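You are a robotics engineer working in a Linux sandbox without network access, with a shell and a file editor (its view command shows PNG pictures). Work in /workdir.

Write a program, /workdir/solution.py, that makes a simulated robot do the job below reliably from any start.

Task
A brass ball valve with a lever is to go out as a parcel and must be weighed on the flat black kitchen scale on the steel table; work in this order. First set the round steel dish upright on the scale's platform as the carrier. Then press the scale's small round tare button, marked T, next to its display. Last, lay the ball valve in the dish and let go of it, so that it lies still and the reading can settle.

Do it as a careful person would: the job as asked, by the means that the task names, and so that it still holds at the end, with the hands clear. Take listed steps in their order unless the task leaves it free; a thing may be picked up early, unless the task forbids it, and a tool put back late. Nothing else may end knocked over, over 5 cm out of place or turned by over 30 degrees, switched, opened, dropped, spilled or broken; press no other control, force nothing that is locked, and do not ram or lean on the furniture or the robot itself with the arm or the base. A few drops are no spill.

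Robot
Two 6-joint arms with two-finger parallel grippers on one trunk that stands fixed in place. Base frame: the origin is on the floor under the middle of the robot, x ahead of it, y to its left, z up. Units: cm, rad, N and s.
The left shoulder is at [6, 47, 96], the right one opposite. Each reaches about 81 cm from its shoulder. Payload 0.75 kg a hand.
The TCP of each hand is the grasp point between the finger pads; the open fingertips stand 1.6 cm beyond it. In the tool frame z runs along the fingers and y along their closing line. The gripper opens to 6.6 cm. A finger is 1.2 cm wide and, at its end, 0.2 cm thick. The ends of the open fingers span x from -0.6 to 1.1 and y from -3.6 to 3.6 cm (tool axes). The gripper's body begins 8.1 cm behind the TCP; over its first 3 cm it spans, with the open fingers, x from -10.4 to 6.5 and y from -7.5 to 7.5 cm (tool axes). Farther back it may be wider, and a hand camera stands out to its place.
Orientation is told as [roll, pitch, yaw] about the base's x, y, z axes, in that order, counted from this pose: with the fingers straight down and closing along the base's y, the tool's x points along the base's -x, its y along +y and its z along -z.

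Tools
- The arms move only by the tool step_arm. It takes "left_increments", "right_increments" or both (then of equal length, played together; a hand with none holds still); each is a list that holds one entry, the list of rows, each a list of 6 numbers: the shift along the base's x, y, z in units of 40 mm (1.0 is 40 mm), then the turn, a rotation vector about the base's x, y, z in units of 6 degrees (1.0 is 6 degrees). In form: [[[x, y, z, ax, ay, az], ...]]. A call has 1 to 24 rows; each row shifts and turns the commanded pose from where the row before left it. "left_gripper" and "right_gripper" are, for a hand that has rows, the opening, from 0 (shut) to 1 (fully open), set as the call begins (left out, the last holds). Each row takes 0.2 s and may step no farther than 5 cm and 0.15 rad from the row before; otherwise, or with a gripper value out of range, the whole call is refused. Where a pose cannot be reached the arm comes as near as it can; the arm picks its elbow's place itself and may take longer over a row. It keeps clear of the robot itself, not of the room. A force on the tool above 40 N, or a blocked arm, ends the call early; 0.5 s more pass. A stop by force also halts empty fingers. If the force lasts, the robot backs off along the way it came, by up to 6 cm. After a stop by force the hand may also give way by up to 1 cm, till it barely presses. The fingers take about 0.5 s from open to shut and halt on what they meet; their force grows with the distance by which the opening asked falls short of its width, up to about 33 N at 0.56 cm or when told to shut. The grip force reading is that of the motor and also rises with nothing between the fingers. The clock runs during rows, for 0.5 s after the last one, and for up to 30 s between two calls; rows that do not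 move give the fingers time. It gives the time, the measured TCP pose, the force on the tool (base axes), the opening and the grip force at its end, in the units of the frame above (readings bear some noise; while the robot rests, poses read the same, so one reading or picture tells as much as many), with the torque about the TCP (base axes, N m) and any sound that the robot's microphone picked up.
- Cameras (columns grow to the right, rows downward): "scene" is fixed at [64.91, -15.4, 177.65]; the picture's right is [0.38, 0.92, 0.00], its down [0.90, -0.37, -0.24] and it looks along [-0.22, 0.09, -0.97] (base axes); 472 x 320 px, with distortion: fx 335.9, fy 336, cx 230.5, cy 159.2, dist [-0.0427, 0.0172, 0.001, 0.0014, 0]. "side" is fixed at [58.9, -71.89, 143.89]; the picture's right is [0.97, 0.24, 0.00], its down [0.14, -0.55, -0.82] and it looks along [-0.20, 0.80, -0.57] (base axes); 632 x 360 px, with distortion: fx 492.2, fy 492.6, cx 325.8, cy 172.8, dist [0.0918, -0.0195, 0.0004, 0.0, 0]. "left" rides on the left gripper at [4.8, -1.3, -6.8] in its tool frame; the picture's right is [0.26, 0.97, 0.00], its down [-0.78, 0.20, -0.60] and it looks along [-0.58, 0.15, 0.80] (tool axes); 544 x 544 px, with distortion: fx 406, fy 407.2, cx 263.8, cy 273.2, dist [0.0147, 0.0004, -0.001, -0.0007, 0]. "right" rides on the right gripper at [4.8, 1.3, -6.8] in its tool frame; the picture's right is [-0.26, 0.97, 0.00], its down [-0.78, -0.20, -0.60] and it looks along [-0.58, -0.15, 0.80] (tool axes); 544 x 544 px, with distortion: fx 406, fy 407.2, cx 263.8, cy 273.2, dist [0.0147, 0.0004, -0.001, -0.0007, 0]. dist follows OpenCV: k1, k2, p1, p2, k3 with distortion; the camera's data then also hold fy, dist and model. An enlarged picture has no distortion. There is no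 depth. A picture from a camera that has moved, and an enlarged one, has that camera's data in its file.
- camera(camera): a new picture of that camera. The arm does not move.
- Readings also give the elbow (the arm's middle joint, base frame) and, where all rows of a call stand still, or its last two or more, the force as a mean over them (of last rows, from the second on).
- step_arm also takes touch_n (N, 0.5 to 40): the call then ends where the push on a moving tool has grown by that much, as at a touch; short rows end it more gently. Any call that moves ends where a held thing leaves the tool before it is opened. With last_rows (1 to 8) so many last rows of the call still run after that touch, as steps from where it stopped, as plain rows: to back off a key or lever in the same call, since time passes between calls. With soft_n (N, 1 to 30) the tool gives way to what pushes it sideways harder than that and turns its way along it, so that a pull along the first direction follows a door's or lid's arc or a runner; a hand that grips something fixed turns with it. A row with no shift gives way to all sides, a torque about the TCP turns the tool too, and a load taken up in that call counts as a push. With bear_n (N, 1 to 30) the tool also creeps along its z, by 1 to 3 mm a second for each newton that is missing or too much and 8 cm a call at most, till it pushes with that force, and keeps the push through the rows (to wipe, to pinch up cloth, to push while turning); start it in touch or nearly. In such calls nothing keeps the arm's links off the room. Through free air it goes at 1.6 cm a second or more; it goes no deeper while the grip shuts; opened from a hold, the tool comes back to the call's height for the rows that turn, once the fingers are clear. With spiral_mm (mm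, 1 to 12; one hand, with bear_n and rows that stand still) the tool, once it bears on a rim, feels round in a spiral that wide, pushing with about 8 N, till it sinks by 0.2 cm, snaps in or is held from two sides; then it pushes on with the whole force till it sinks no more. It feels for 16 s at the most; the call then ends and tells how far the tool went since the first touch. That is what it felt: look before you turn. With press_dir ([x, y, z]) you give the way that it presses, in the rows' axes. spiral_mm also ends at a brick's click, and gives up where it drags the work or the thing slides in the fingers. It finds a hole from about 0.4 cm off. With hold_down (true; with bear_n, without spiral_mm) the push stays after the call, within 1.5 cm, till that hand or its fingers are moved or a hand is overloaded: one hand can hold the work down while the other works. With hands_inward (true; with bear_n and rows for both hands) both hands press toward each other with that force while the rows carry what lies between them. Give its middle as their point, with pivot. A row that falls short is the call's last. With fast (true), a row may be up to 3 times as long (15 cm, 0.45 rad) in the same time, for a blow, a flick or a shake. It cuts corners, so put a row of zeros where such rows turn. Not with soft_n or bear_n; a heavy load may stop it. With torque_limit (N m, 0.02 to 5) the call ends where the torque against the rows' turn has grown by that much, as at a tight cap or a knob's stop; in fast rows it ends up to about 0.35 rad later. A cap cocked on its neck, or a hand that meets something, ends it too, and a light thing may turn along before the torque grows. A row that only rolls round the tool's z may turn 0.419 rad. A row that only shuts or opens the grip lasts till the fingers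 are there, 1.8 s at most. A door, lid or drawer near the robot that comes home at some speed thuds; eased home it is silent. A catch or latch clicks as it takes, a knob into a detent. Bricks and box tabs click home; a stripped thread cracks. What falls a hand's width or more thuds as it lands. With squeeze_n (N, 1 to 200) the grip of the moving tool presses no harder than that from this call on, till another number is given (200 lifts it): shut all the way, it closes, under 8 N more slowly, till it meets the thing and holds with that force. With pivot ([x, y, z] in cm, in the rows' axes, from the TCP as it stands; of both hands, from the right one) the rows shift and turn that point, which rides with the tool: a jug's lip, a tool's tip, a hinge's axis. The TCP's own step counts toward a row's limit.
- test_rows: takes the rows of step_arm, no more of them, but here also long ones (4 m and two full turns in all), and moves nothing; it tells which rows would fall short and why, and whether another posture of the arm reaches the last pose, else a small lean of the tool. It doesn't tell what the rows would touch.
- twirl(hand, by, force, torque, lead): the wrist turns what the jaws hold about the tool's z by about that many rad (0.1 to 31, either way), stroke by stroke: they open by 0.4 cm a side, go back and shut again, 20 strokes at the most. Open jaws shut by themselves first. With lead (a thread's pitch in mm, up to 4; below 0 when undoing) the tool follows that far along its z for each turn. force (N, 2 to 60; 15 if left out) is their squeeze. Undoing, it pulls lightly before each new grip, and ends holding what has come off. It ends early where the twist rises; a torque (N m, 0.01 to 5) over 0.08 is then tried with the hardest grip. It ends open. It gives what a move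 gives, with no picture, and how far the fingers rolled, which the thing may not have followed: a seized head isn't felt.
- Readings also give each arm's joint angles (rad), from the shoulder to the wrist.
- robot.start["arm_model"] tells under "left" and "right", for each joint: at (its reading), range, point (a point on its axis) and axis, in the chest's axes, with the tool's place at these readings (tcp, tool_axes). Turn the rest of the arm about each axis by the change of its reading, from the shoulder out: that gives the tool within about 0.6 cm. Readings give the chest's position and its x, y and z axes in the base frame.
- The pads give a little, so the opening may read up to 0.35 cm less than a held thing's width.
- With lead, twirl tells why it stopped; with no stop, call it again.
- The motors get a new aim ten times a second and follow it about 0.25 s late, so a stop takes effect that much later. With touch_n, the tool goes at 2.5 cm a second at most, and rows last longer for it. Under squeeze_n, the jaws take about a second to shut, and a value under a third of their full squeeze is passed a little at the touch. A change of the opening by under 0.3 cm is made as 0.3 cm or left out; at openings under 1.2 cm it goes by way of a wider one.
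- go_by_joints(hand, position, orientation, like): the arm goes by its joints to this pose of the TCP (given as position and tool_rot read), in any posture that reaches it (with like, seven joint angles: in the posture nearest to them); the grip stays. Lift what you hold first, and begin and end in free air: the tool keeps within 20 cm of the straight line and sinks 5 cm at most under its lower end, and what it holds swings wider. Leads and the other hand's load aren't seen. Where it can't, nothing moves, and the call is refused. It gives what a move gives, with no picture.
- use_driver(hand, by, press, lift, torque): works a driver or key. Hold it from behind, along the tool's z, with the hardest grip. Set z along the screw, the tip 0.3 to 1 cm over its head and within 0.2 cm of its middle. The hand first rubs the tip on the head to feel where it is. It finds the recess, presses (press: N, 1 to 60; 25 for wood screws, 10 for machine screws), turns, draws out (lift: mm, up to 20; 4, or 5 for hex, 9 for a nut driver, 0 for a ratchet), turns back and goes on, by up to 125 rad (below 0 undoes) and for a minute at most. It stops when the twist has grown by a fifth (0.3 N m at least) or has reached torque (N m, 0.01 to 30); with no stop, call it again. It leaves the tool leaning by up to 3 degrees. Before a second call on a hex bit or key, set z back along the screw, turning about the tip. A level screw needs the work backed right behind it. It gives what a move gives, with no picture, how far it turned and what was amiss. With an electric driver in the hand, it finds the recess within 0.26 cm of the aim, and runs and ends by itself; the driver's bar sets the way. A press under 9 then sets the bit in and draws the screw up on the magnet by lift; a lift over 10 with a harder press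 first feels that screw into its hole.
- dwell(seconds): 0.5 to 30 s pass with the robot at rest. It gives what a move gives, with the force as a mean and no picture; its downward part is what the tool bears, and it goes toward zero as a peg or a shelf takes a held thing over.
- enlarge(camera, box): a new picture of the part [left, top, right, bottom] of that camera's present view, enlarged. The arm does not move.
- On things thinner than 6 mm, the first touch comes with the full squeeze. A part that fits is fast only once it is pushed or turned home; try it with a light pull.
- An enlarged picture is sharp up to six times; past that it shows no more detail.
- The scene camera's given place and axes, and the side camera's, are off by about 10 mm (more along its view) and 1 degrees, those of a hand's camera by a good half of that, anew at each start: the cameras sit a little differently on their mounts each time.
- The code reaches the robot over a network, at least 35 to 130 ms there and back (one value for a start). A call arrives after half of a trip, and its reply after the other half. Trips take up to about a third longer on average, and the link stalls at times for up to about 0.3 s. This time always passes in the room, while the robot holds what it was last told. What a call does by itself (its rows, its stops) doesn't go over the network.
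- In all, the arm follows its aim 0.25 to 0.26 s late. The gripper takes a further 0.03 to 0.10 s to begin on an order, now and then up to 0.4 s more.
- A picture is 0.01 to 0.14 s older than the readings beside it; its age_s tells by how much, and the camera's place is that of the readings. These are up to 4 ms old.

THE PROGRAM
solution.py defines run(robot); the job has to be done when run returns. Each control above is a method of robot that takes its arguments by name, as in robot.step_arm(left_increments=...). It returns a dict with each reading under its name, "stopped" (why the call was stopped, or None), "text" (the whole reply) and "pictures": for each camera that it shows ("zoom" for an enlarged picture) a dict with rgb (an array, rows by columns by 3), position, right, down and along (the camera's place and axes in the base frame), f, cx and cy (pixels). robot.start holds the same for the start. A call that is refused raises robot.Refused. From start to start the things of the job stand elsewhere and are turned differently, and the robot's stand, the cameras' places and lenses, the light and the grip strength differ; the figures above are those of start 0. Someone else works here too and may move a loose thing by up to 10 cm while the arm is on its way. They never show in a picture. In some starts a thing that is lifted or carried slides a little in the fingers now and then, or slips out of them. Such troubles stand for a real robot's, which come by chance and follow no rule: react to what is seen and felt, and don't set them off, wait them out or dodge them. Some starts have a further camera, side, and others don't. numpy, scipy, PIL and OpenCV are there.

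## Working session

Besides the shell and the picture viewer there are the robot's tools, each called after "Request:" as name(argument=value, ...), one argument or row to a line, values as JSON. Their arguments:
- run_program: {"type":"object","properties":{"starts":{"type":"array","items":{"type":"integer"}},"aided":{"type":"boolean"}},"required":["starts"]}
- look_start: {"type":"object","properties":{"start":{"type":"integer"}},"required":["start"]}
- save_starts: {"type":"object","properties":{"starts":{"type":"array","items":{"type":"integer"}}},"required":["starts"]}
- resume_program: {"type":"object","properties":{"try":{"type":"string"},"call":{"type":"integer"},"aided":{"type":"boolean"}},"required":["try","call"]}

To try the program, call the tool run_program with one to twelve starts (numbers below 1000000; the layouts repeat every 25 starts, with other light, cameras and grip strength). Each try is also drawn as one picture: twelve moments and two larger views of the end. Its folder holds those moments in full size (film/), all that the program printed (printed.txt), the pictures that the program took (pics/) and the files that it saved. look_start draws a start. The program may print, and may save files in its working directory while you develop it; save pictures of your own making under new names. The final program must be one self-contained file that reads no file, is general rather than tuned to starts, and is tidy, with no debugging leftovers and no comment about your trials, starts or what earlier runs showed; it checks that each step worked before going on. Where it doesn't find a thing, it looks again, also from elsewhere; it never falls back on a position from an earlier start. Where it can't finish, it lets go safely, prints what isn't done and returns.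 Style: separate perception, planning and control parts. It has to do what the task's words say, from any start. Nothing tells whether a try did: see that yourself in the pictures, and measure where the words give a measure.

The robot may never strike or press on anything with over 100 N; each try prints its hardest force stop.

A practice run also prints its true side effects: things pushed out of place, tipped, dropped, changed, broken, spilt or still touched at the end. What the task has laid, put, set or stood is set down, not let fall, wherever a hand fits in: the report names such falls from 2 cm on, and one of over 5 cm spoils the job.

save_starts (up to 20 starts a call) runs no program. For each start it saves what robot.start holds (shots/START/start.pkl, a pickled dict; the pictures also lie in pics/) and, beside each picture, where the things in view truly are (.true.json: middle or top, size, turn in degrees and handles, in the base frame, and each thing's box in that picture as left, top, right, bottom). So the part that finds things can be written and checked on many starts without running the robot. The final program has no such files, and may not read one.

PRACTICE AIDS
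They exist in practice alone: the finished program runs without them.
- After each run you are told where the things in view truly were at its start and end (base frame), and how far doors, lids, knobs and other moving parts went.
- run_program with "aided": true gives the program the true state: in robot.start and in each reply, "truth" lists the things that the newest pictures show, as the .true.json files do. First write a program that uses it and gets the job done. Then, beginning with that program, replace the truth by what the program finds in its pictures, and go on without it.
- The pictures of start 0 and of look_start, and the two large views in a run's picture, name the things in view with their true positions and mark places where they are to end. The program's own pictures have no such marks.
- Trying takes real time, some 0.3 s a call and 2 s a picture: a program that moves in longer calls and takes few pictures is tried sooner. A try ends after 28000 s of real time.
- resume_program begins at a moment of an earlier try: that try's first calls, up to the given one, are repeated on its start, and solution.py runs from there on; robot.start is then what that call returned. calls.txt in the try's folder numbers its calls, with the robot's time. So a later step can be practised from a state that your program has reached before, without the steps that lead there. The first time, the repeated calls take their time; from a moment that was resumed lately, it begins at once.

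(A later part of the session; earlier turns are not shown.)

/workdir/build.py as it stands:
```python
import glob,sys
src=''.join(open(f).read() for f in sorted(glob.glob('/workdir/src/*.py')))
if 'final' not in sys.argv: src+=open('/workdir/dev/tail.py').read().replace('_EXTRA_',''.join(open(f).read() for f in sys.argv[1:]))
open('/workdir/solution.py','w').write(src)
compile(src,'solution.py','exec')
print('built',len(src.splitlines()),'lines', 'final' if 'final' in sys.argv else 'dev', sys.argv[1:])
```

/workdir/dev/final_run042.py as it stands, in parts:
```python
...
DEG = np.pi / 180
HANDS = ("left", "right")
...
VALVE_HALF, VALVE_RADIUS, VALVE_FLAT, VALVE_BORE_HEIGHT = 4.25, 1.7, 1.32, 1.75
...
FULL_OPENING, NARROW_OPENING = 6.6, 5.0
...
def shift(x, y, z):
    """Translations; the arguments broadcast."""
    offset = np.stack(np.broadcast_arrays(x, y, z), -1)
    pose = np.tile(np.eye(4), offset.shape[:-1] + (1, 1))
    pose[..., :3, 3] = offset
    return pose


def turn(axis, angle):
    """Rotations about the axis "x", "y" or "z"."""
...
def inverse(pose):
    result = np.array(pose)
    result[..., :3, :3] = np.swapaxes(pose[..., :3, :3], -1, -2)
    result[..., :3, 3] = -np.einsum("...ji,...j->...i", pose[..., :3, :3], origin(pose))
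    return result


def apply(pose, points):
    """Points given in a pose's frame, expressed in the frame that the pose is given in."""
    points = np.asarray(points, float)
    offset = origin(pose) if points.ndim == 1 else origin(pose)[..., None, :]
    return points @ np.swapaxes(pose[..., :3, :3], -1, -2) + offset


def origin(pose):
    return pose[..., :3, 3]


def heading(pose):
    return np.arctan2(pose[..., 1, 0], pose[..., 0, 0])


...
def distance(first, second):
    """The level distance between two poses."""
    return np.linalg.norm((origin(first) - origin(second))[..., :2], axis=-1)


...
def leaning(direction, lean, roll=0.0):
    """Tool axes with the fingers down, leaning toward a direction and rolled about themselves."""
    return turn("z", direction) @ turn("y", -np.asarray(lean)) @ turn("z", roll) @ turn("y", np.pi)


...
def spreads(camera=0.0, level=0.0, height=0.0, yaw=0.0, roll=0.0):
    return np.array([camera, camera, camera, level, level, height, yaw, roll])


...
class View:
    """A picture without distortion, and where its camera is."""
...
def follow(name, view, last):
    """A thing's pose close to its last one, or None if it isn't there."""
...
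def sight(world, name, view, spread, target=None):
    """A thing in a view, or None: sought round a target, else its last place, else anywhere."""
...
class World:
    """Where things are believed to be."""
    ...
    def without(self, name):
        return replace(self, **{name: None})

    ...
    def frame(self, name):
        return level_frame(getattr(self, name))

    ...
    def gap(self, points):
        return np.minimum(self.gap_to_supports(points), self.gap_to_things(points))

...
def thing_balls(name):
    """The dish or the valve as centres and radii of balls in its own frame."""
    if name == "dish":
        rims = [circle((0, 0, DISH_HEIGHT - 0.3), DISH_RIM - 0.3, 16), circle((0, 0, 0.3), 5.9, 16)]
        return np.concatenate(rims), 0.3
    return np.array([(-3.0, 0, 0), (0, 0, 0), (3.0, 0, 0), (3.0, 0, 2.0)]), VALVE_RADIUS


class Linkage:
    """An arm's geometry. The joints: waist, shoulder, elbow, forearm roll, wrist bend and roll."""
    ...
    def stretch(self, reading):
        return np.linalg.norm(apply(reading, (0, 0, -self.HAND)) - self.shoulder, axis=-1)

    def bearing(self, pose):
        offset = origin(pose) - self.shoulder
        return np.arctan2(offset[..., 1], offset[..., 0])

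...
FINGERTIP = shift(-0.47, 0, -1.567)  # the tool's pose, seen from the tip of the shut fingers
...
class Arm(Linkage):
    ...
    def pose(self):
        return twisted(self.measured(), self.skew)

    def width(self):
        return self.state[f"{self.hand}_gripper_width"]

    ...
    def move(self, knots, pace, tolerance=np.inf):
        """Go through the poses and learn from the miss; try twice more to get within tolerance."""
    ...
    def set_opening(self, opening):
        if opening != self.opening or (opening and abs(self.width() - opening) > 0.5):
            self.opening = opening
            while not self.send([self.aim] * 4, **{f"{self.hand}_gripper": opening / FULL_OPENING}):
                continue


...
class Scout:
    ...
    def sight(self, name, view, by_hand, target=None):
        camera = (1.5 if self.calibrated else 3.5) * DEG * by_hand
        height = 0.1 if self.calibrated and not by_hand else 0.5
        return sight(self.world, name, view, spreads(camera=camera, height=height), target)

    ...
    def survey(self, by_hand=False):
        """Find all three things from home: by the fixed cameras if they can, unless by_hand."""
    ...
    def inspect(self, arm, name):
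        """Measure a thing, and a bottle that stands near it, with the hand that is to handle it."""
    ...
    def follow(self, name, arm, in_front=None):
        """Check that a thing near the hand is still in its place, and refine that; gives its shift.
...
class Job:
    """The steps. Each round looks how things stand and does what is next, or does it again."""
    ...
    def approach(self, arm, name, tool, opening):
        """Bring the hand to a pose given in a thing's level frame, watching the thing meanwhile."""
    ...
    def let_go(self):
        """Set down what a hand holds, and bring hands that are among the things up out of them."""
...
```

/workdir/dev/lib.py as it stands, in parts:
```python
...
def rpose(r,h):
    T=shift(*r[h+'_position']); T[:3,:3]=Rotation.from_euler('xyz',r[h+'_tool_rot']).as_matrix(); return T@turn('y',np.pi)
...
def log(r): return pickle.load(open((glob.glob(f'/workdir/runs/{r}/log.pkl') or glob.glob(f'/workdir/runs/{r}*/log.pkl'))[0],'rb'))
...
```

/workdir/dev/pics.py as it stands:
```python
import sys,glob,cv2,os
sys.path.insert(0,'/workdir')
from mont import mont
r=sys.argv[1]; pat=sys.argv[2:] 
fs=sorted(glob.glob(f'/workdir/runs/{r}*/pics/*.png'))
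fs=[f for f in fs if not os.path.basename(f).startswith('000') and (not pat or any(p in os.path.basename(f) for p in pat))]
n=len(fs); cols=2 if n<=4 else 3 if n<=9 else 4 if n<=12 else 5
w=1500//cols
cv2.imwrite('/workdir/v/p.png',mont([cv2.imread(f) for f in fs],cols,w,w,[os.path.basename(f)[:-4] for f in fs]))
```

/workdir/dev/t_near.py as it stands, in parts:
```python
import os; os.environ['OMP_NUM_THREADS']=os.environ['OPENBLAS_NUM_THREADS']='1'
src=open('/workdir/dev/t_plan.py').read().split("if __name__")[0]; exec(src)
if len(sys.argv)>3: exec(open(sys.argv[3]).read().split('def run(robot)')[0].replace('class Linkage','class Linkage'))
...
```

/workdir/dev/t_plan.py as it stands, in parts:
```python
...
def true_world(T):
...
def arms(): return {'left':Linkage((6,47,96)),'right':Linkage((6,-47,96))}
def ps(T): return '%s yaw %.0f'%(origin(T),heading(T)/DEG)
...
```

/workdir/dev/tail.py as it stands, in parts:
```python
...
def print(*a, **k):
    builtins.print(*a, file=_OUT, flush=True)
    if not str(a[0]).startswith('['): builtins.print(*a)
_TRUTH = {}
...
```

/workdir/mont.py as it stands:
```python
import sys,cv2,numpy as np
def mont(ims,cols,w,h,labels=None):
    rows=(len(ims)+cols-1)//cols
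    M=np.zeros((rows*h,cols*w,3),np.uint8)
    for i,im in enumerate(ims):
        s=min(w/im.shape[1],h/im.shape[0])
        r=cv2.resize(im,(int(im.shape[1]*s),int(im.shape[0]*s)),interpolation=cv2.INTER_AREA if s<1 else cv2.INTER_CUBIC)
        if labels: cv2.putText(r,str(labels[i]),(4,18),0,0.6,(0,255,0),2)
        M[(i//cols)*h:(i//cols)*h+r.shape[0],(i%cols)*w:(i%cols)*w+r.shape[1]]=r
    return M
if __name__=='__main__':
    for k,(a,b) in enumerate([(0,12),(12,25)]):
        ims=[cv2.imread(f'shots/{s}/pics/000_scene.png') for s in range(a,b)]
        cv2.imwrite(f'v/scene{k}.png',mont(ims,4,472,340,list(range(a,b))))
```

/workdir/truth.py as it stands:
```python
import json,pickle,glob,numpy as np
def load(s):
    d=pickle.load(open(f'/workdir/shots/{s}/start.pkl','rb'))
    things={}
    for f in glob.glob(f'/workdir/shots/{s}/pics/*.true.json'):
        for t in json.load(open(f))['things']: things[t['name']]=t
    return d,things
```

View /workdir/runs/044_start448/film.png

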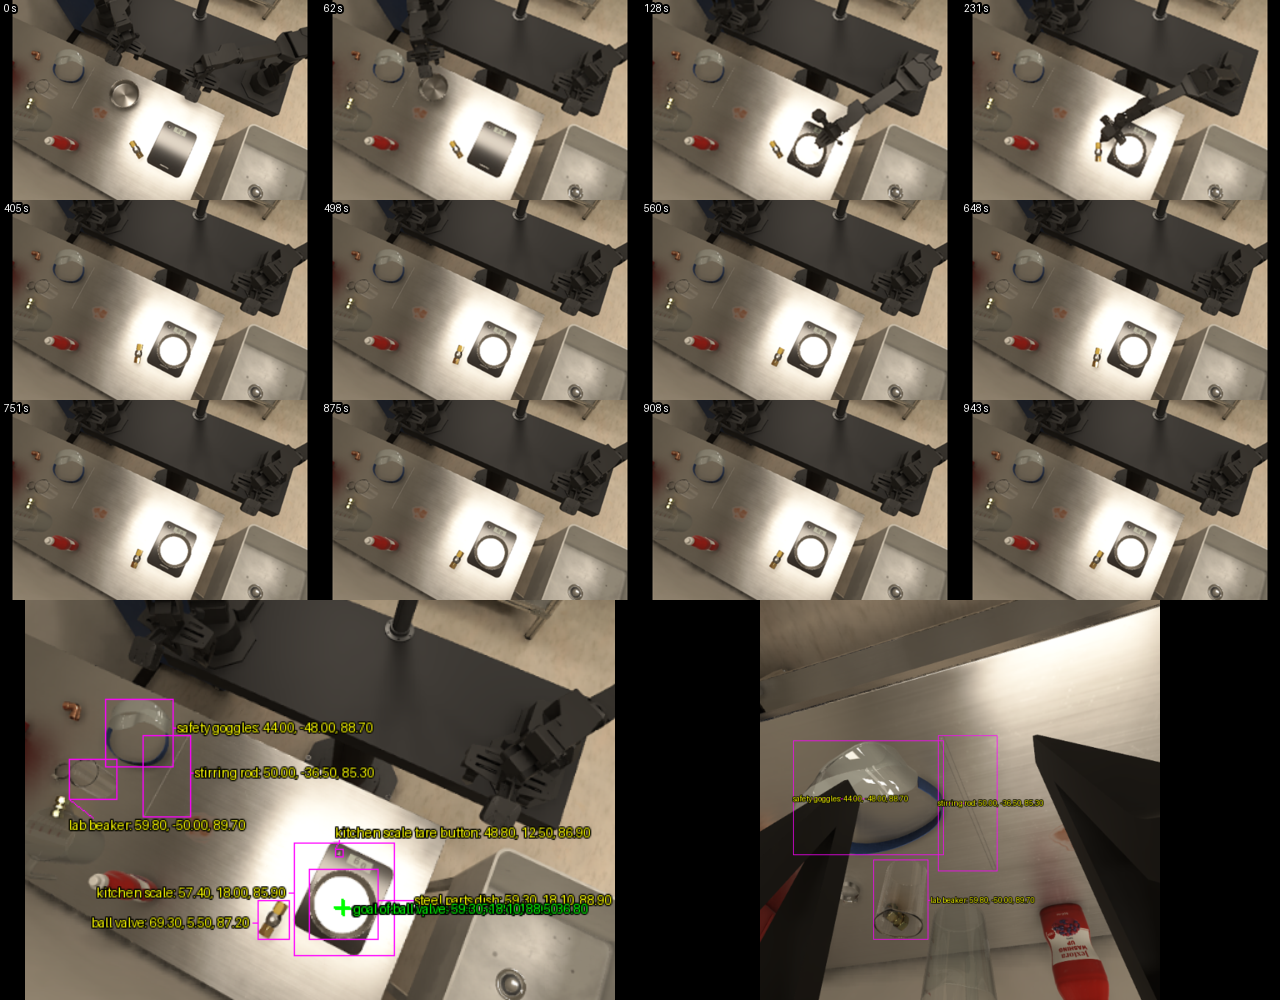

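```bash
cd /workdir; cat dev/t_plan.py; cat > dev/t_scene.py <<'E'
exec(open('/workdir/dev/lib.py').read())
import json
from PIL import Image
def pic(f):
    d=json.load(open(f[:-4]+'.json')); d['rgb']=np.array(Image.open(f).convert('RGB')); return d
if __name__=='__main__':
    r=sys.argv[1]; last=None
    for f in sorted(glob.glob(f'/workdir/runs/{r}/pics/*scene.png')):
        v=View(pic(f)); w=World()
        if last is not None: w.valve=last
        fit=sight(w,'valve',v,spreads(height=.3))
        if fit:
            if last is None or distance(last,fit.pose)>.4 or abs(heading(last)-heading(fit.pose))>4*DEG: print(os.path.basename(f),origin(fit.pose),'%.0f'%(heading(fit.pose)/DEG),'%.2f'%fit.score)
            last=fit.pose
E
ls runs/044_start448/pics | head -8; for r in 044_start448 044_start46221 044_start866623; do echo $r; python dev/t_scene.py $r; done
```

```text
exec(open('/workdir/dev/lib.py').read())
def true_world(T):
    w=World()
    s=T['kitchen scale']['centre']; w.scale=shift(s[0],s[1],86.8)
    d=T['steel parts dish']['centre']; w.dish=shift(d[0],d[1],85)
    v=T['ball valve']; w.valve=shift(v['centre'][0],v['centre'][1],86.75)@turn('z',v['yaw']*DEG)
    w.bottle=shift(s[0]+20,s[1]-44,85)@turn('z',np.pi/2)
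    corners = np.concatenate([
            apply(w.scale, np.concatenate(rounded_box(np.zeros(3), SCALE_HALF, 2.0, 4.0))),
            apply(w.dish, circle((0, 0, 0), DISH_RIM, 24)),
            apply(level_frame(w.valve), circle((0, 0, 0), VALVE_HALF, 12))])
    w.proven_top = corners[:,:2].min(0),corners[:,:2].max(0)
    return w
def arms(): return {'left':Linkage((6,47,96)),'right':Linkage((6,-47,96))}
def ps(T): return '%s yaw %.0f'%(origin(T),heading(T)/DEG)
def tf(t):
    if isinstance(t,Spin): return 'SPIN %s from %s to %s lean %.0f cost %.1f'%(t.hand,origin(t.path[1]@inverse(FINGERTIP)),origin(t.path[-1]@inverse(FINGERTIP)),np.arccos(-t.path[0][2,2])/DEG,t.cost)
    g=t.grip; print(end='doubt %.1f '%g.doubt)
    return '%s at %s lean %.0f askew %.0f open %.1f -> %s final %s cost %.1f'%(t.hand,origin(g.take),np.arccos(-g.take[2,2])/DEG,rotation_between(g.hold,g.take)[2]/DEG,g.opening,ps(t.place),t.final,t.cost)
def spun(w,t):
    cs,ms=valve_pushes(); tips=origin(t.path[1:]@inverse(FINGERTIP))
    k=np.linalg.norm(origin(ms@cs[:,None]@shift(-.3,0,0))-tips,axis=-1).sum(1).argmin()
    print('      contact',origin(cs[k]),'arc %.0f'%(heading(ms[k,-1])/DEG),'drift',(level_frame(w.valve)@ms[k,-1]-level_frame(w.valve))[:2,3])
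    return level_frame(w.valve)@ms[k,-1]@inverse(level_frame(w.valve))@w.valve
def simulate(w,A,say=print,names=('dish','valve')):
    for name in names:
        for k in range(6):
            t0=time.time()
            t=plan_handling(A,w,name)
            if not t: say('   FAIL'); return False
            say('  ',name,tf(t),'%.1fs'%(time.time()-t0))
            if isinstance(t,Spin): w.valve=spun(w,t); continue
            setattr(w,name,t.place@inverse(level_frame(getattr(w,name)))@getattr(w,name))
            if t.final: break
        else: say('   LOOP'); return False
    return True
if __name__=='__main__':
  for s in map(int,sys.argv[1:]):
    d,T=load(s); w=true_world(T); A=arms()
    print('==',s,'scale',ps(w.scale),'dish',ps(w.dish),'valve',ps(w.valve))
    simulate(w,A)
000_left.json
000_left.png
000_right.json
000_right.png
000_scene.json
000_scene.png
000_side.json
000_side.png
044_start448
000_scene.png [64.67  2.72 86.69] -117 0.78
137_scene.png [65.19  3.41 86.66] -137 0.79
153_scene.png [65.4   4.08 86.6 ] -153 0.80
170_scene.png [65.45  3.82 86.74] -144 0.80
184_scene.png [65.84  4.21 86.73] -159 0.68
212_scene.png [65.95  3.96 86.68] -165 0.68
268_scene.png [66.58  4.46 86.66] -170 0.74
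282_scene.png [66.9   4.85 86.7 ] 168 0.85
296_scene.png [67.44  4.76 86.7 ] -179 0.84
311_scene.png [67.97  4.4  86.7 ] -163 0.64
345_scene.png [68.37  4.72 86.67] -174 0.84
384_scene.png [68.78  4.89 86.81] 176 0.86
044_start46221
000_scene.png [65.93 -9.4  86.62] -11 0.93
111_scene.png [71.77 -9.61 86.65] -14 0.92
127_scene.png [72.64 -9.96 86.68] 2 0.92
142_scene.png [74.52 -8.34 86.7 ] -23 0.93
044_start866623
000_scene.png [68.37  2.88 86.57] -120 0.89
117_scene.png [75.61 -0.68 86.68] -140 0.92
```

```bash
cd /workdir; ls runs/044_start46221/pics/*.png | sed 's/.*\///' | tr '\n' ' ' | cut -c1-1500; echo; sed -n 88,125p runs/044_start46221/calls.txt | cut -c1-200; python dev/pics.py 044_start46221 10{4,5,6,7,8,9}_right 11{0,1,2,3,4,5,6,7,8,9}_right 12{0,1,2,3,4,5,6,7,8,9}_right 13{0,1,2,3,4,5,6,7,8,9}_right 14{0,1,2,3,4,5,6}_right
```

```text
000_left.png 000_right.png 000_scene.png 000_side.png 003_scene.png 004_left.png 006_right.png 009_left.png 013_right.png 015_scene.png 016_side.png 017_scene.png 018_left.png 019_right.png 022_right.png 026_right.png 028_right.png 050_scene.png 052_left.png 056_left.png 059_left.png 066_left.png 067_scene.png 085_scene.png 087_left.png 091_left.png 103_zoom.png 104_scene.png 106_right.png 109_right.png 111_scene.png 113_right.png 117_right.png 119_right.png 127_scene.png 129_right.png 132_right.png 134_right.png 142_scene.png 144_right.png 147_scene.png 149_right.png 151_scene.png 153_right.png 155_scene.png 157_right.png 159_scene.png 161_right.png 163_scene.png 165_right.png 167_scene.png 169_right.png 171_scene.png 173_right.png 175_scene.png 177_right.png 179_scene.png 181_right.png 183_scene.png 185_right.png 187_scene.png 189_right.png 191_scene.png 193_right.png 195_scene.png 197_right.png 

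88 153.2 s step_arm
89 153.3 s camera
90 158.1 s step_arm
91 158.2 s camera
92 164.9 s step_arm
93 165.0 s camera
94 168.2 s step_arm
95 170.2 s step_arm
96 170.3 s camera
97 172.5 s step_arm
98 172.6 s camera
99 174.6 s step_arm
100 178.8 s step_arm
101 181.3 s step_arm
102 186.8 s step_arm
103 188.7 s step_arm
104 188.8 s camera
105 195.1 s step_arm
106 195.2 s camera
107 199.0 s step_arm
108 199.2 s camera
109 201.3 s step_arm
110 201.4 s camera
111 203.3 s step_arm
112 205.2 s step_arm
113 206.1 s step_arm
114 208.0 s step_arm
115 210.4 s step_arm
116 216.0 s step_arm
117 216.1 s camera
118 221.8 s step_arm
119 221.9 s camera
120 227.7 s step_arm
121 227.8 s camera
122 233.6 s step_arm
123 233.7 s camera
124 239.6 s step_arm
125 239.8 s camera
```

View /workdir/v/p.png

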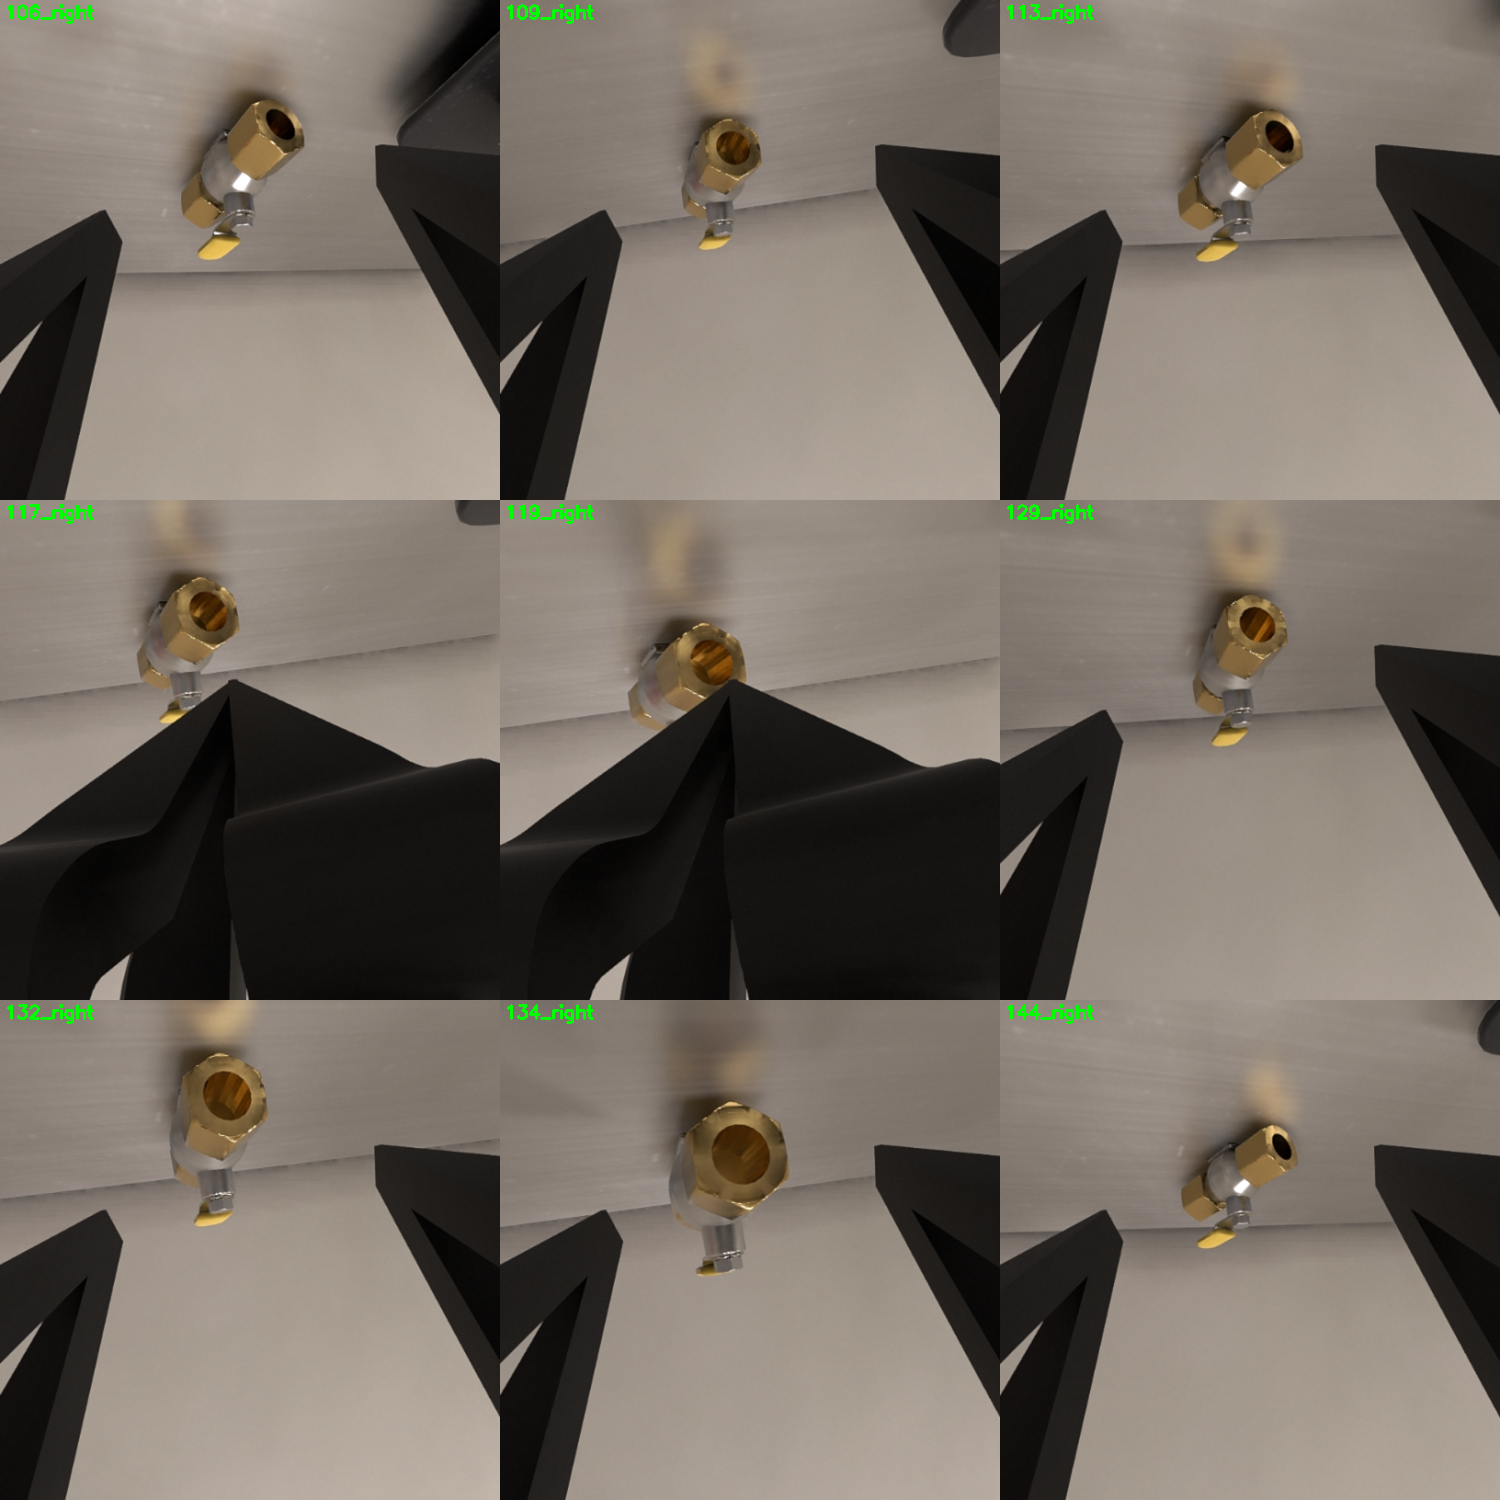

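```bash
cd /workdir; cat > dev/t_need.py <<'E'
src=open('/workdir/dev/t_plan.py').read().split("if __name__")[0]; exec(src)
A=arms(); rng=np.random.default_rng(0)
def need(p,amax):
    best=1e9
    for a in A.values():
        d=distance(p,shift(*a.shoulder)); al=abs((heading(p)-a.bearing(p)+np.pi/2)%np.pi-np.pi/2)
        for b in np.arange(0,40,2)*DEG:
            if al-b<=amax and b<=al+1e-6:
                x=al-b; dep=-4.25*np.cos(x)+1.32*np.sin(x)+1.3; lat=(4.25*np.sin(x))*0.6
                # tip relative to centre in hand frame; wrist 18.3 behind
                v=np.array([d,0])+np.array([[np.cos(b),-np.sin(b)],[np.sin(b),np.cos(b)]])@np.array([dep-18.3,-lat])
                best=min(best,np.linalg.norm(v))
        best=min(best,d+2.3-18.3) if al>amax else best
    return best
W=[]
for s in range(25):
    d,T=load(s); w=true_world(T); W.append(w)
    print(s,ps(w.valve),'d',[round(float(distance(w.valve,shift(*a.shoulder))),1) for a in A.values()],'need stretch 20/45: %.1f %.1f'%(need(w.valve,20*DEG),need(w.valve,45*DEG)))
N=[]
for k in range(4000):
    w=W[k%25]
    for _ in range(100):
        a=rng.uniform(0,2*np.pi); r=rng.uniform(4,10)
        p=shift(r*np.cos(a),r*np.sin(a),0)@w.valve@turn('z',rng.uniform(-.4,.4))
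        balls,rad=thing_balls('valve'); o=replace(w.without('valve'),table=-np.inf,dish=None)
        if (o.gap(apply(p,balls))-rad).min()>1: break
    N.append([need(p,20*DEG),need(p,45*DEG)])
N=np.array(N)
for s in (55,56,57,58,59,59.5,60,60.5): print(s,(N>s).mean(0).round(3)*100)
E
python dev/t_need.py; grep -h "stopped at call" runs/0[0-4]*/trace.txt | grep -i force | sed 's/.*stopped at call//' | cut -c1-170 | tail -30
```

```text
0 [ 70.8  -18.    86.75] yaw -175 d [91.8, 71.0] need stretch 20/45: 50.4 50.4
1 [ 65.5  -14.4   86.75] yaw 15 d [85.5, 67.8] need stretch 20/45: 47.0 47.0
2 [61.6   7.3  86.75] yaw -44 d [68.3, 77.7] need stretch 20/45: 47.3 47.3
3 [ 75.   -17.4   86.75] yaw 46 d [94.4, 75.1] need stretch 20/45: 54.6 54.6
4 [ 58.4  -30.    86.75] yaw -1 d [93.1, 55.1] need stretch 20/45: 34.5 34.5
5 [61.4  -9.7  86.75] yaw -156 d [79.3, 66.8] need stretch 20/45: 45.8 45.8
6 [ 66.3  -13.3   86.75] yaw -120 d [85.3, 69.1] need stretch 20/45: 49.4 49.1
7 [67.8  -7.7  86.75] yaw 125 d [82.5, 73.2] need stretch 20/45: 57.2 57.2
8 [ 65.7  -12.1   86.75] yaw 27 d [84.0, 69.2] need stretch 20/45: 48.0 48.0
9 [ 71.2  -18.6   86.75] yaw -136 d [92.5, 71.1] need stretch 20/45: 50.6 50.6
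10 [ 53.2  -12.4   86.75] yaw 29 d [75.9, 58.5] need stretch 20/45: 37.4 37.4
11 [ 60.3  -15.5   86.75] yaw 102 d [82.8, 62.8] need stretch 20/45: 46.8 46.8
12 [ 66.5  -14.1   86.75] yaw 12 d [86.0, 68.9] need stretch 20/45: 48.1 48.1
13 [ 75.3  -17.5   86.75] yaw 83 d [94.7, 75.3] need stretch 20/45: 59.3 57.8
14 [ 55.5  -11.1   86.75] yaw -33 d [76.3, 61.1] need stretch 20/45: 45.1 45.1
15 [ 74.1  -15.7   86.75] yaw 42 d [92.6, 74.9] need stretch 20/45: 54.2 54.2
16 [65.1  -7.5  86.75] yaw 53 d [80.4, 71.1] need stretch 20/45: 50.5 50.5
17 [ 56.1  -13.2   86.75] yaw -88 d [78.3, 60.4] need stretch 20/45: 44.4 42.8
18 [62.6  -5.3  86.75] yaw 162 d [77.1, 70.3] need stretch 20/45: 54.3 52.0
19 [62.3  -4.4  86.75] yaw 37 d [76.2, 70.6] need stretch 20/45: 49.4 49.4
20 [64.    8.9  86.75] yaw 2 d [69.4, 80.6] need stretch 20/45: 50.3 49.7
21 [66.2  -8.5  86.75] yaw -12 d [81.9, 71.5] need stretch 20/45: 54.2 52.3
22 [ 68.3  -10.3   86.75] yaw 0 d [84.6, 72.3] need stretch 20/45: 52.6 52.3
23 [65.4   3.3  86.75] yaw -120 d [73.7, 77.8] need stretch 20/45: 57.2 57.2
24 [ 71.8  -30.9   86.75] yaw -52 d [102.0, 67.7] need stretch 20/45: 51.7 51.4
55 [25.4 23.6]
56 [20.9 18.9]
57 [17.4 14.8]
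58 [13.6 11.6]
59 [10.4  8.8]
59.5 [9.  7.7]
60 [7.8 6.7]
60.5 [6.6 5.6]
 116 stopped in row 3 (right hand): the force on the tool passed its limit at 40 N (the readings are from after the stop); the commanded pose is now the measured one
 142 stopped in row 3 (right hand): the force on the tool passed its limit at 40 N (the readings are from after the stop); the commanded pose is now the measured one
 170 stopped in row 2 (right hand): the force on the tool passed its limit at 40 N (the readings are from after the stop); the commanded pose is now the measured one
 198 stopped in row 3 (right hand): the force on the tool passed its limit at 40 N (the readings are from after the stop); the commanded pose is now the measured one
 202 stopped in row 2 (right hand): the force on the tool passed its limit at 40 N (the readings are from after the stop); the commanded pose is now the measured one
 45 stopped in row 2 (right hand): the force on the tool passed its limit at 40 N (the readings are from after the stop); the commanded pose is now the measured one
 75 stopped in row 3 (right hand): the force on the tool passed its limit at 40 N (the readings are from after the stop); the commanded pose is now the measured one
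 104 stopped in row 2 (right hand): the force on the tool passed its limit at 40 N (the readings are from after the stop); the commanded pose is now the measured one
 135 stopped in row 2 (right hand): the force on the tool passed its limit at 40 N (the readings are from after the stop); the commanded pose is now the measured one
 165 stopped in row 3 (right hand): the force on the tool passed its limit at 40 N (the readings are from after the stop); the commanded pose is now the measured one
 193 stopped in row 3 (right hand): the force on the tool passed its limit at 40 N (the readings are from after the stop); the commanded pose is now the measured one
 221 stopped in row 3 (right hand): the force on the tool passed its limit at 40 N (the readings are from after the stop); the commanded pose is now the measured one
 249 stopped in row 3 (right hand): the force on the tool passed its limit at 40 N (the readings are from after the stop); the commanded pose is now the measured one
 277 stopped in row 3 (right hand): the force on the tool passed its limit at 40 N (the readings are from after the stop); the commanded pose is now the measured one
 305 stopped in row 3 (right hand): the force on the tool passed its limit at 40 N (the readings are from after the stop); the commanded pose is now the measured one
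 335 stopped in row 2 (right hand): the force on the tool passed its limit at 40 N (the readings are from after the stop); the commanded pose is now the measured one
 364 stopped in row 2 (right hand): the force on the tool passed its limit at 40 N (the readings are from after the stop); the commanded pose is now the measured one
 91 stopped in row 4 (right hand): the force on the tool passed its limit at 40 N (the readings are from after the stop); the commanded pose is now the measured one
 92 stopped in row 4 (right hand): the force on the tool passed its limit at 40 N (the readings are from after the stop); the commanded pose is now the measured one
 229 stopped in row 21 (right hand): the force on the tool passed its limit at 42 N (the readin stretch ['43.1', '47.8']
 230 stopped in row 4 (right hand): the force on the tool passed its limit at 43 N (the reading stretch ['43.1', '54.6']
 231 stopped in row 4 (right hand): the force on the tool passed its limit at 53 N (the reading stretch ['43.1', '54.8']
 232 stopped in row 4 (right hand): the force on the tool passed its limit at 41 N (the reading stretch ['43.1', '54.9']
 233 stopped in row 5 (right hand): the force on the tool passed its limit at 40 N (the reading stretch ['43.1', '54.9']
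 234 stopped in row 5 (right hand): the force on the tool passed its limit at 40 N (the reading stretch ['43.1', '55.0']
 235 stopped in row 5 (right hand): the force on the tool passed its limit at 41 N (the reading stretch ['43.1', '55.1']
 150 stopped in row 3 (left hand): the force on the tool passed its limit at 40 N (the readings stretch ['59.7', '42.9']
 152 stopped in row 1 (left hand): the force on the tool passed its limit at 40 N (the readings stretch ['59.7', '42.9']
```

```bash
cd /workdir; ls runs | tr '\n' ' ' | cut -c1-3000; echo; grep -l "59\.[0-9]'" runs/*/trace.txt; cat dev/fric2.py | head -40; cat dev/t_far4.py | head -40; cat dev/x_slip.py
```

```text
003_start0 004_start10 005_start25 006_start32 007_start1 008_start1 009_start0 009_start13 009_start15 009_start2 009_start24 009_start7 010_start13 010_start23 010_start7 011_start11 011_start2 011_start8 011_start9 012_start103 012_start104 012_start105 012_start106 012_start110 012_start112 012_start114 012_start115 012_start116 012_start117 012_start118 012_start119 013_start119 014_start0 014_start101 014_start107 014_start113 014_start120 014_start121 014_start122 014_start123 014_start124 014_start125 014_start23 014_start7 015_start139 015_start140 015_start141 015_start142 015_start143 015_start144 015_start145 015_start146 016_start126 016_start127 016_start128 016_start130 016_start131 016_start134 016_start139 016_start145 017_start200 017_start201 017_start202 017_start203 017_start204 017_start205 017_start206 017_start207 017_start208 017_start209 017_start210 017_start211 018_start206 018_start209 018_start211 019_start212 019_start213 019_start214 019_start215 019_start216 019_start217 019_start218 019_start219 019_start220 019_start221 019_start222 019_start223 020_start224 020_start225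 020_start226 020_start227 020_start228 020_start229 020_start230 020_start231 020_start232 020_start233 020_start234 020_start235 021_start123407 021_start236 021_start345615 021_start500000 021_start51213 021_start654323 021_start700009 021_start77003 021_start812318 021_start90024 021_start904321 021_start999904 022_start233 023_start233 024_start301 024_start302 024_start303 024_start304 024_start305 024_start306 025_start233 025_start236 025_start90024 026_start307 026_start308 026_start309 026_start310 026_start311 026_start312 026_start313 026_start314 027_start315 027_start316 027_start317 027_start318 027_start319 027_start320 027_start321 027_start322 028_start400 028_start401 028_start402 028_start403 028_start404 028_start405 028_start406 028_start407 028_start408 028_start409 028_start410 028_start411 029_start406 029_start407 030_start402 030_start407 030_start411 031_start412 031_start413 031_start414 031_start415 031_start416 031_start417 031_start418 031_start419 031_start420 031_start421 031_start422 031_start423 032_start422 033_start417 034_start417 035_start403 035_start405 035_start409 035_start413 035_start417 035_start422 036_start404 036_start410 036_start415 036_start420 036_start422 041_start646 041_start661 041_start679 042_start424 042_start425 042_start426 042_start427 042_start428 042_start429 042_start430 042_start431 042_start432 042_start433 042_start434 042_start435 043_start436 043_start437 043_start438 043_start439 043_start440 043_start441 043_start442 043_start443 043_start444 043_start445 043_start446 043_start447 044_start15849 044_start162018 044_start27188 044_start273611 044_start31407 044_start388804 044_start448 044_start46221 044_start495022 044_start58003 044_start731113 044_start866623 

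runs/016_start128/trace.txt
exec(open('/workdir/dev/fric.py').read().split("if __name__")[0])
rows=[]
for r in sorted(glob.glob('/workdir/runs/00[79]*')):
    r=r.split('/')[-1]; L=pickle.load(open(f'/workdir/runs/{r}/log.pkl','rb')); last={}
    for name,x in L:
        if name!='step_arm': continue
        a=x['args']; h='left' if 'left_increments' in a else 'right'
        lk=Linkage(np.add(x['chest position'],(6,47 if h=='left' else -47,0)))
        M=rpose(x,h); q=lk.joints(M); J=jac(lk,q)
        qc=lk.joints(x['aim'][h]) if x.get('aim') else None
        rows.append(dict(r=r,n=x['n'],h=h,q=q,J=J,qc=qc,F=np.array(x[h+'_contact_force']),M=np.array(x[h+'_wrist_torque']),st=x['stopped'],w=x[h+'_gripper_width'],s=lk.stretch(M),z=M[2,3],d=q-last.get(h,q),rows=len(a[h+'_increments'][0]),T=M)); last[h]=q
pickle.dump(rows,open('/tmp/fric2.pkl','wb'))
src=open('/workdir/dev/t_far3.py').read().rsplit('if __name__',1)[0]; exec(src)
def one(k):
    out=[]
    with contextlib.redirect_stdout(io.StringIO()):
        w,A,far,cross=make(k); txt='%d valve %s bottle %s d %.1f far %.1f cross %.0f'%(k,ps(w.valve),origin(w.bottle)[:2],distance(w.valve,w.bottle),far,cross)
        w.bottle=None
        ok=simulate(w,A,say=lambda *a: out.append(' '.join(map(str,a))),names=('valve',))
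    return txt,ok,[o.split()[2] + o.split()[3][0] if 'daring' in o else o.strip() for o in out]
with Pool(2) as P:
    for r in P.imap(one,[174,340,249,448,465,215,173,375,438,157,407,184,116,440,463,223,273,328,391]): print(r[0],'| no bottle:',r[1],' '.join(r[2]))

_tv = Body.travel
_done = set()
def _travel(self, arm, goal, load=None, tolerance=np.inf):
    job = _JOB[0]
    if load and load.name not in _done and job.world.beside_scale(goal @ inverse(load.hold))[0] < 0:
        _done.add(load.name)
        rng = np.random.default_rng(int(job.robot.start['pictures']['scene']['rgb'].sum()) + len(_done))
        left = rng.uniform(3, 9) if load.name == "dish" else rng.uniform(4.5, 9.5)
        route = plan_route(arm, self.world.without(load.name), arm.pose(), goal, arm.width(), load)
        knots = np.stack([arm.pose(), *route])
        path = blend(knots[:-1, None], knots[1:, None], np.linspace(0, 1, 30)[1:]).reshape(-1, 4, 4)
        k = int(np.argmax(distance(path @ inverse(load.hold), goal @ inverse(load.hold)) < left))
        arm.move([*route[:k // 29], path[k]], 1.6)
        arm.send([arm.aim] * 2, **{arm.hand + '_gripper': (arm.width() + 0.7) / 6.6})
        arm.send([arm.aim] * 4, **{arm.hand + '_gripper': 0.0})
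        print('   FORCED SLIP', load.name, '%.1f before goal, w %.2f' % (left, arm.width()), _ts(load.name))
        raise Setback('forced slip')
    return _tv(self, arm, goal, load, tolerance)
Body.travel = _travel
```

```bash
cd /workdir; cat > dev/t_force.py <<'E'
exec(open('/workdir/dev/lib.py').read())
A={'left':Linkage((6,47,96)),'right':Linkage((6,-47,96))}
R=[]
for f in sorted(glob.glob('/workdir/runs/0[1-4]*/log.pkl')):
    try: L=pickle.load(open(f,'rb'))
    except Exception as e: continue
    for n,x in L:
        if n!='step_arm': continue
        for h in HANDS:
            if h+'_increments' in x['args']:
                P=rpose(x,h); s=A[h].stretch(P); b=A[h].bearing(P); F=np.array(x[h+'_contact_force'])
                rows=np.array(x['args'][h+'_increments'][0]); out=rows[:,:2].sum(0)@[np.cos(b),np.sin(b)]*4
                R.append((f.split('/')[-2],x['n'],h,s,F[:2]@[np.cos(b),np.sin(b)],F[2],np.linalg.norm(F),bool(x['stopped'] and 'force' in x['stopped']),out,rows[:,2].sum()*4))
pickle.dump(R,open('/workdir/v/force.pkl','wb'))
S=np.array([r[3:] for r in R],float)
for lo in np.arange(50,61,1.):
    m=(S[:,0]>=lo)&(S[:,0]<lo+1)
    if m.any(): print(lo,m.sum(),'radial',np.percentile(S[m,1],[0,10,50,90,100]),'norm',np.percentile(S[m,3],[50,90,100]),'stops',S[m,4].sum())
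for r in R:
    if r[3]>57.6: print(r[:3],np.array(r[3:],float))
E
python dev/t_force.py
```

```text
50.0 794 radial [-22.85 -17.59   1.63   7.37  26.07] norm [ 8.7  19.83 26.3 ] stops 0.0
51.0 1059 radial [-24.38 -19.27  -1.34   6.76  26.27] norm [10.23 20.84 26.66] stops 0.0
52.0 1263 radial [-25.23 -20.41  -0.79   7.63  29.22] norm [10.78 22.04 29.34] stops 0.0
53.0 1794 radial [-26.27 -21.37   0.36   9.22  31.7 ] norm [10.96 23.02 31.84] stops 0.0
54.0 1646 radial [-28.21 -23.13   0.04   8.06  33.3 ] norm [10.39 24.5  33.78] stops 4.0
55.0 867 radial [-30.45 -25.61   0.96   7.85  34.2 ] norm [ 9.4  27.13 34.25] stops 3.0
56.0 328 radial [-37.86 -27.63   0.3    8.12  35.88] norm [11.57 29.4  38.01] stops 0.0
57.0 30 radial [-30.39 -30.13 -23.66   7.49  31.4 ] norm [25.64 30.65 31.44] stops 0.0
58.0 4 radial [-32.61 -32.01 -18.11   6.01  10.99] norm [23.17 32.6  33.15] stops 0.0
59.0 9 radial [-31.89 -31.39   6.34  14.97  16.61] norm [15.55 31.75 31.93] stops 2.0
('010_start7', 102, 'right') [ 58.06 -30.61   5.4   31.33   0.     5.37   0.15]
('014_start107', 73, 'right') [ 57.86 -28.34   5.1   29.16   0.     5.2    0.13]
('014_start7', 74, 'right') [ 57.67 -27.82   5.3   28.53   0.     5.16   0.18]
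('015_start145', 300, 'right') [ 57.78 -29.14   5.7   29.88   0.     6.99   0.21]
('016_start128', 146, 'left') [ 58.78 -32.61  -4.3   33.15   0.     2.86  -3.24]
('016_start128', 148, 'left') [ 59.74 -31.89   1.3   31.93   0.     1.25  -2.71]
('016_start128', 149, 'left') [59.74  6.34  6.9  11.    0.   -0.39 -1.04]
('016_start128', 150, 'left') [59.62 -4.48 -0.4   4.77  1.    0.41  3.61]
('016_start128', 151, 'left') [59.68  9.13 -4.8  10.38  0.    0.1   1.84]
('016_start128', 152, 'left') [ 59.63 -31.27  -2.8   31.71   1.     0.     0.  ]
('016_start128', 153, 'left') [59.67 14.13  5.8  15.46  0.    0.    0.  ]
('016_start128', 154, 'left') [ 59.64 -28.97   0.    29.35   0.     0.05   0.05]
('016_start128', 155, 'left') [59.6  14.56  4.5  15.55  0.    0.    0.  ]
('016_start128', 156, 'left') [59.35 16.61 -3.3  17.04  0.   -2.27  7.09]
('024_start302', 117, 'left') [ 57.98 -26.21   1.3   26.93   0.     0.53  -2.42]
('024_start302', 118, 'left') [58.07 -5.61  2.7   6.24  0.    0.    0.  ]
('024_start302', 119, 'left') [ 58.17  10.99 -10.1   15.01   0.     0.15   5.98]
('026_start307', 117, 'right') [ 57.87 -29.27   4.7   29.89   0.     5.18   0.21]
('029_start407', 154, 'right') [ 57.99 -28.77   6.2   29.72   0.     5.24   0.14]
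('030_start407', 112, 'right') [ 57.7  -28.55   5.9   29.39   0.     5.1    0.06]
```

```bash
cd /workdir
grep -h "> take(" runs/0[1-4]*/trace.txt | grep -o "Grip(valve.*" | sed -E 's/Grip\(valve at \[ *([-0-9.]+) .*lean ([0-9]+) askew ([-0-9]+) open ([0-9.]+).*/\1 \2 \3 \4/' | awk '{p=($1<0?-$1:$1); k=(p>3.6?"end":(p>1.5?"nut":"body")); a=($3<0?-$3:$3); c[k" askew "a]++} END{for(i in c)print i,c[i]}' | sort
cat > dev/x_pinch.py <<'E'

def _pinch(end, askew, overlap, lean):
    s, c, n = np.sign(askew) or 1, np.cos(askew), abs(np.sin(askew))
    depth = VALVE_FLAT * n + overlap
    inner = (depth + VALVE_FLAT * n) / c * n + VALVE_FLAT * c
    side = s * (VALVE_FLAT * c - inner) / 2
    way = np.pi * (end > 0)
    return turn("z", way) @ shift(-4.1, 0, 0) @ turn("z", askew) @ shift(depth, side, -0.35) @ leaning(0, lean) @ FINGERTIP
def _tv():
    t = _TRUTH['ball valve']; return np.array([*t['centre'], t['yaw']])
def _run(self):
    self.scout.survey()
    arm, w = self.arms['right'], self.world
    sign = 1
    for askew, overlap in ((20, 1.3), (30, 1.3), (40, 1.3), (40, 1.3), (45, 1.1), (30, 0.8), (40, 0.8), (20, 0.8), (0, 0.8), (0, 0.5)):
        try:
            self.scout.inspect(arm, 'valve')
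            f = w.frame('valve'); rel = (heading(f) - arm.bearing(f) + np.pi) % (2 * np.pi) - np.pi
            end = -1 if abs(rel) < np.pi / 2 else 1
            rel = (rel + np.pi / 2) % np.pi - np.pi / 2
            a = -np.sign(rel) * askew * DEG
            tool = _pinch(end, a, overlap, 56 * DEG)
            self.approach(arm, 'valve', tool, FULL_OPENING)
            before = w.valve.copy()
            self.scout.follow('valve', arm)
            rel0 = inverse(w.frame('valve') @ tool) @ arm.pose()
            t0 = _tv(); n0 = self.robot.n
            arm.set_opening(0.0); w0 = arm.width()
            self.robot.camera(camera='right'); t1 = _tv()
            hold = arm.pose(); u = hold[:2, 2] / np.linalg.norm(hold[:2, 2])
            arm.move([shift(*(-3 * u), 0.4) @ hold], 0.7); w1 = arm.width()
            arm.move([shift(*(-3 * u), 2.5) @ hold], 0.7); w2 = arm.width()
            self.robot.camera(camera='right'); t2 = _tv()
            arm.move([shift(0, 0, 1.0) @ hold], 0.7); arm.move([hold], 0.5)
            print('PINCH', n0, 'end', end, 'askew %.0f overlap %.1f' % (a / DEG, overlap), 'last look moved', origin(w.valve) - origin(before), 'tool miss', origin(rel0),
                  'shut: along %.2f turn %.0f' % ((t1 - t0)[:2] @ u, (t1[3] - t0[3] + 180) % 360 - 180), 'w %.2f %.2f %.2f' % (w0, w1, w2), 'pulled %.2f up %.2f turn %.0f' % ((t2 - t1)[:2] @ u, t2[2] - t1[2], (t2[3] - t1[3] + 180) % 360 - 180))
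        except Setback as e:
            print('PINCH', askew, overlap, 'setback', e)
        arm.set_opening(FULL_OPENING); self.let_go()
        self.scout.survey()
Job.run = _run
E
python build.py dev/x_pinch.py
```

```text
body askew 0 41
body askew 10 4
end askew 0 2
end askew 20 2
nut askew 0 148
nut askew 10 39
nut askew 20 14
built 1924 lines dev ['dev/x_pinch.py']
```

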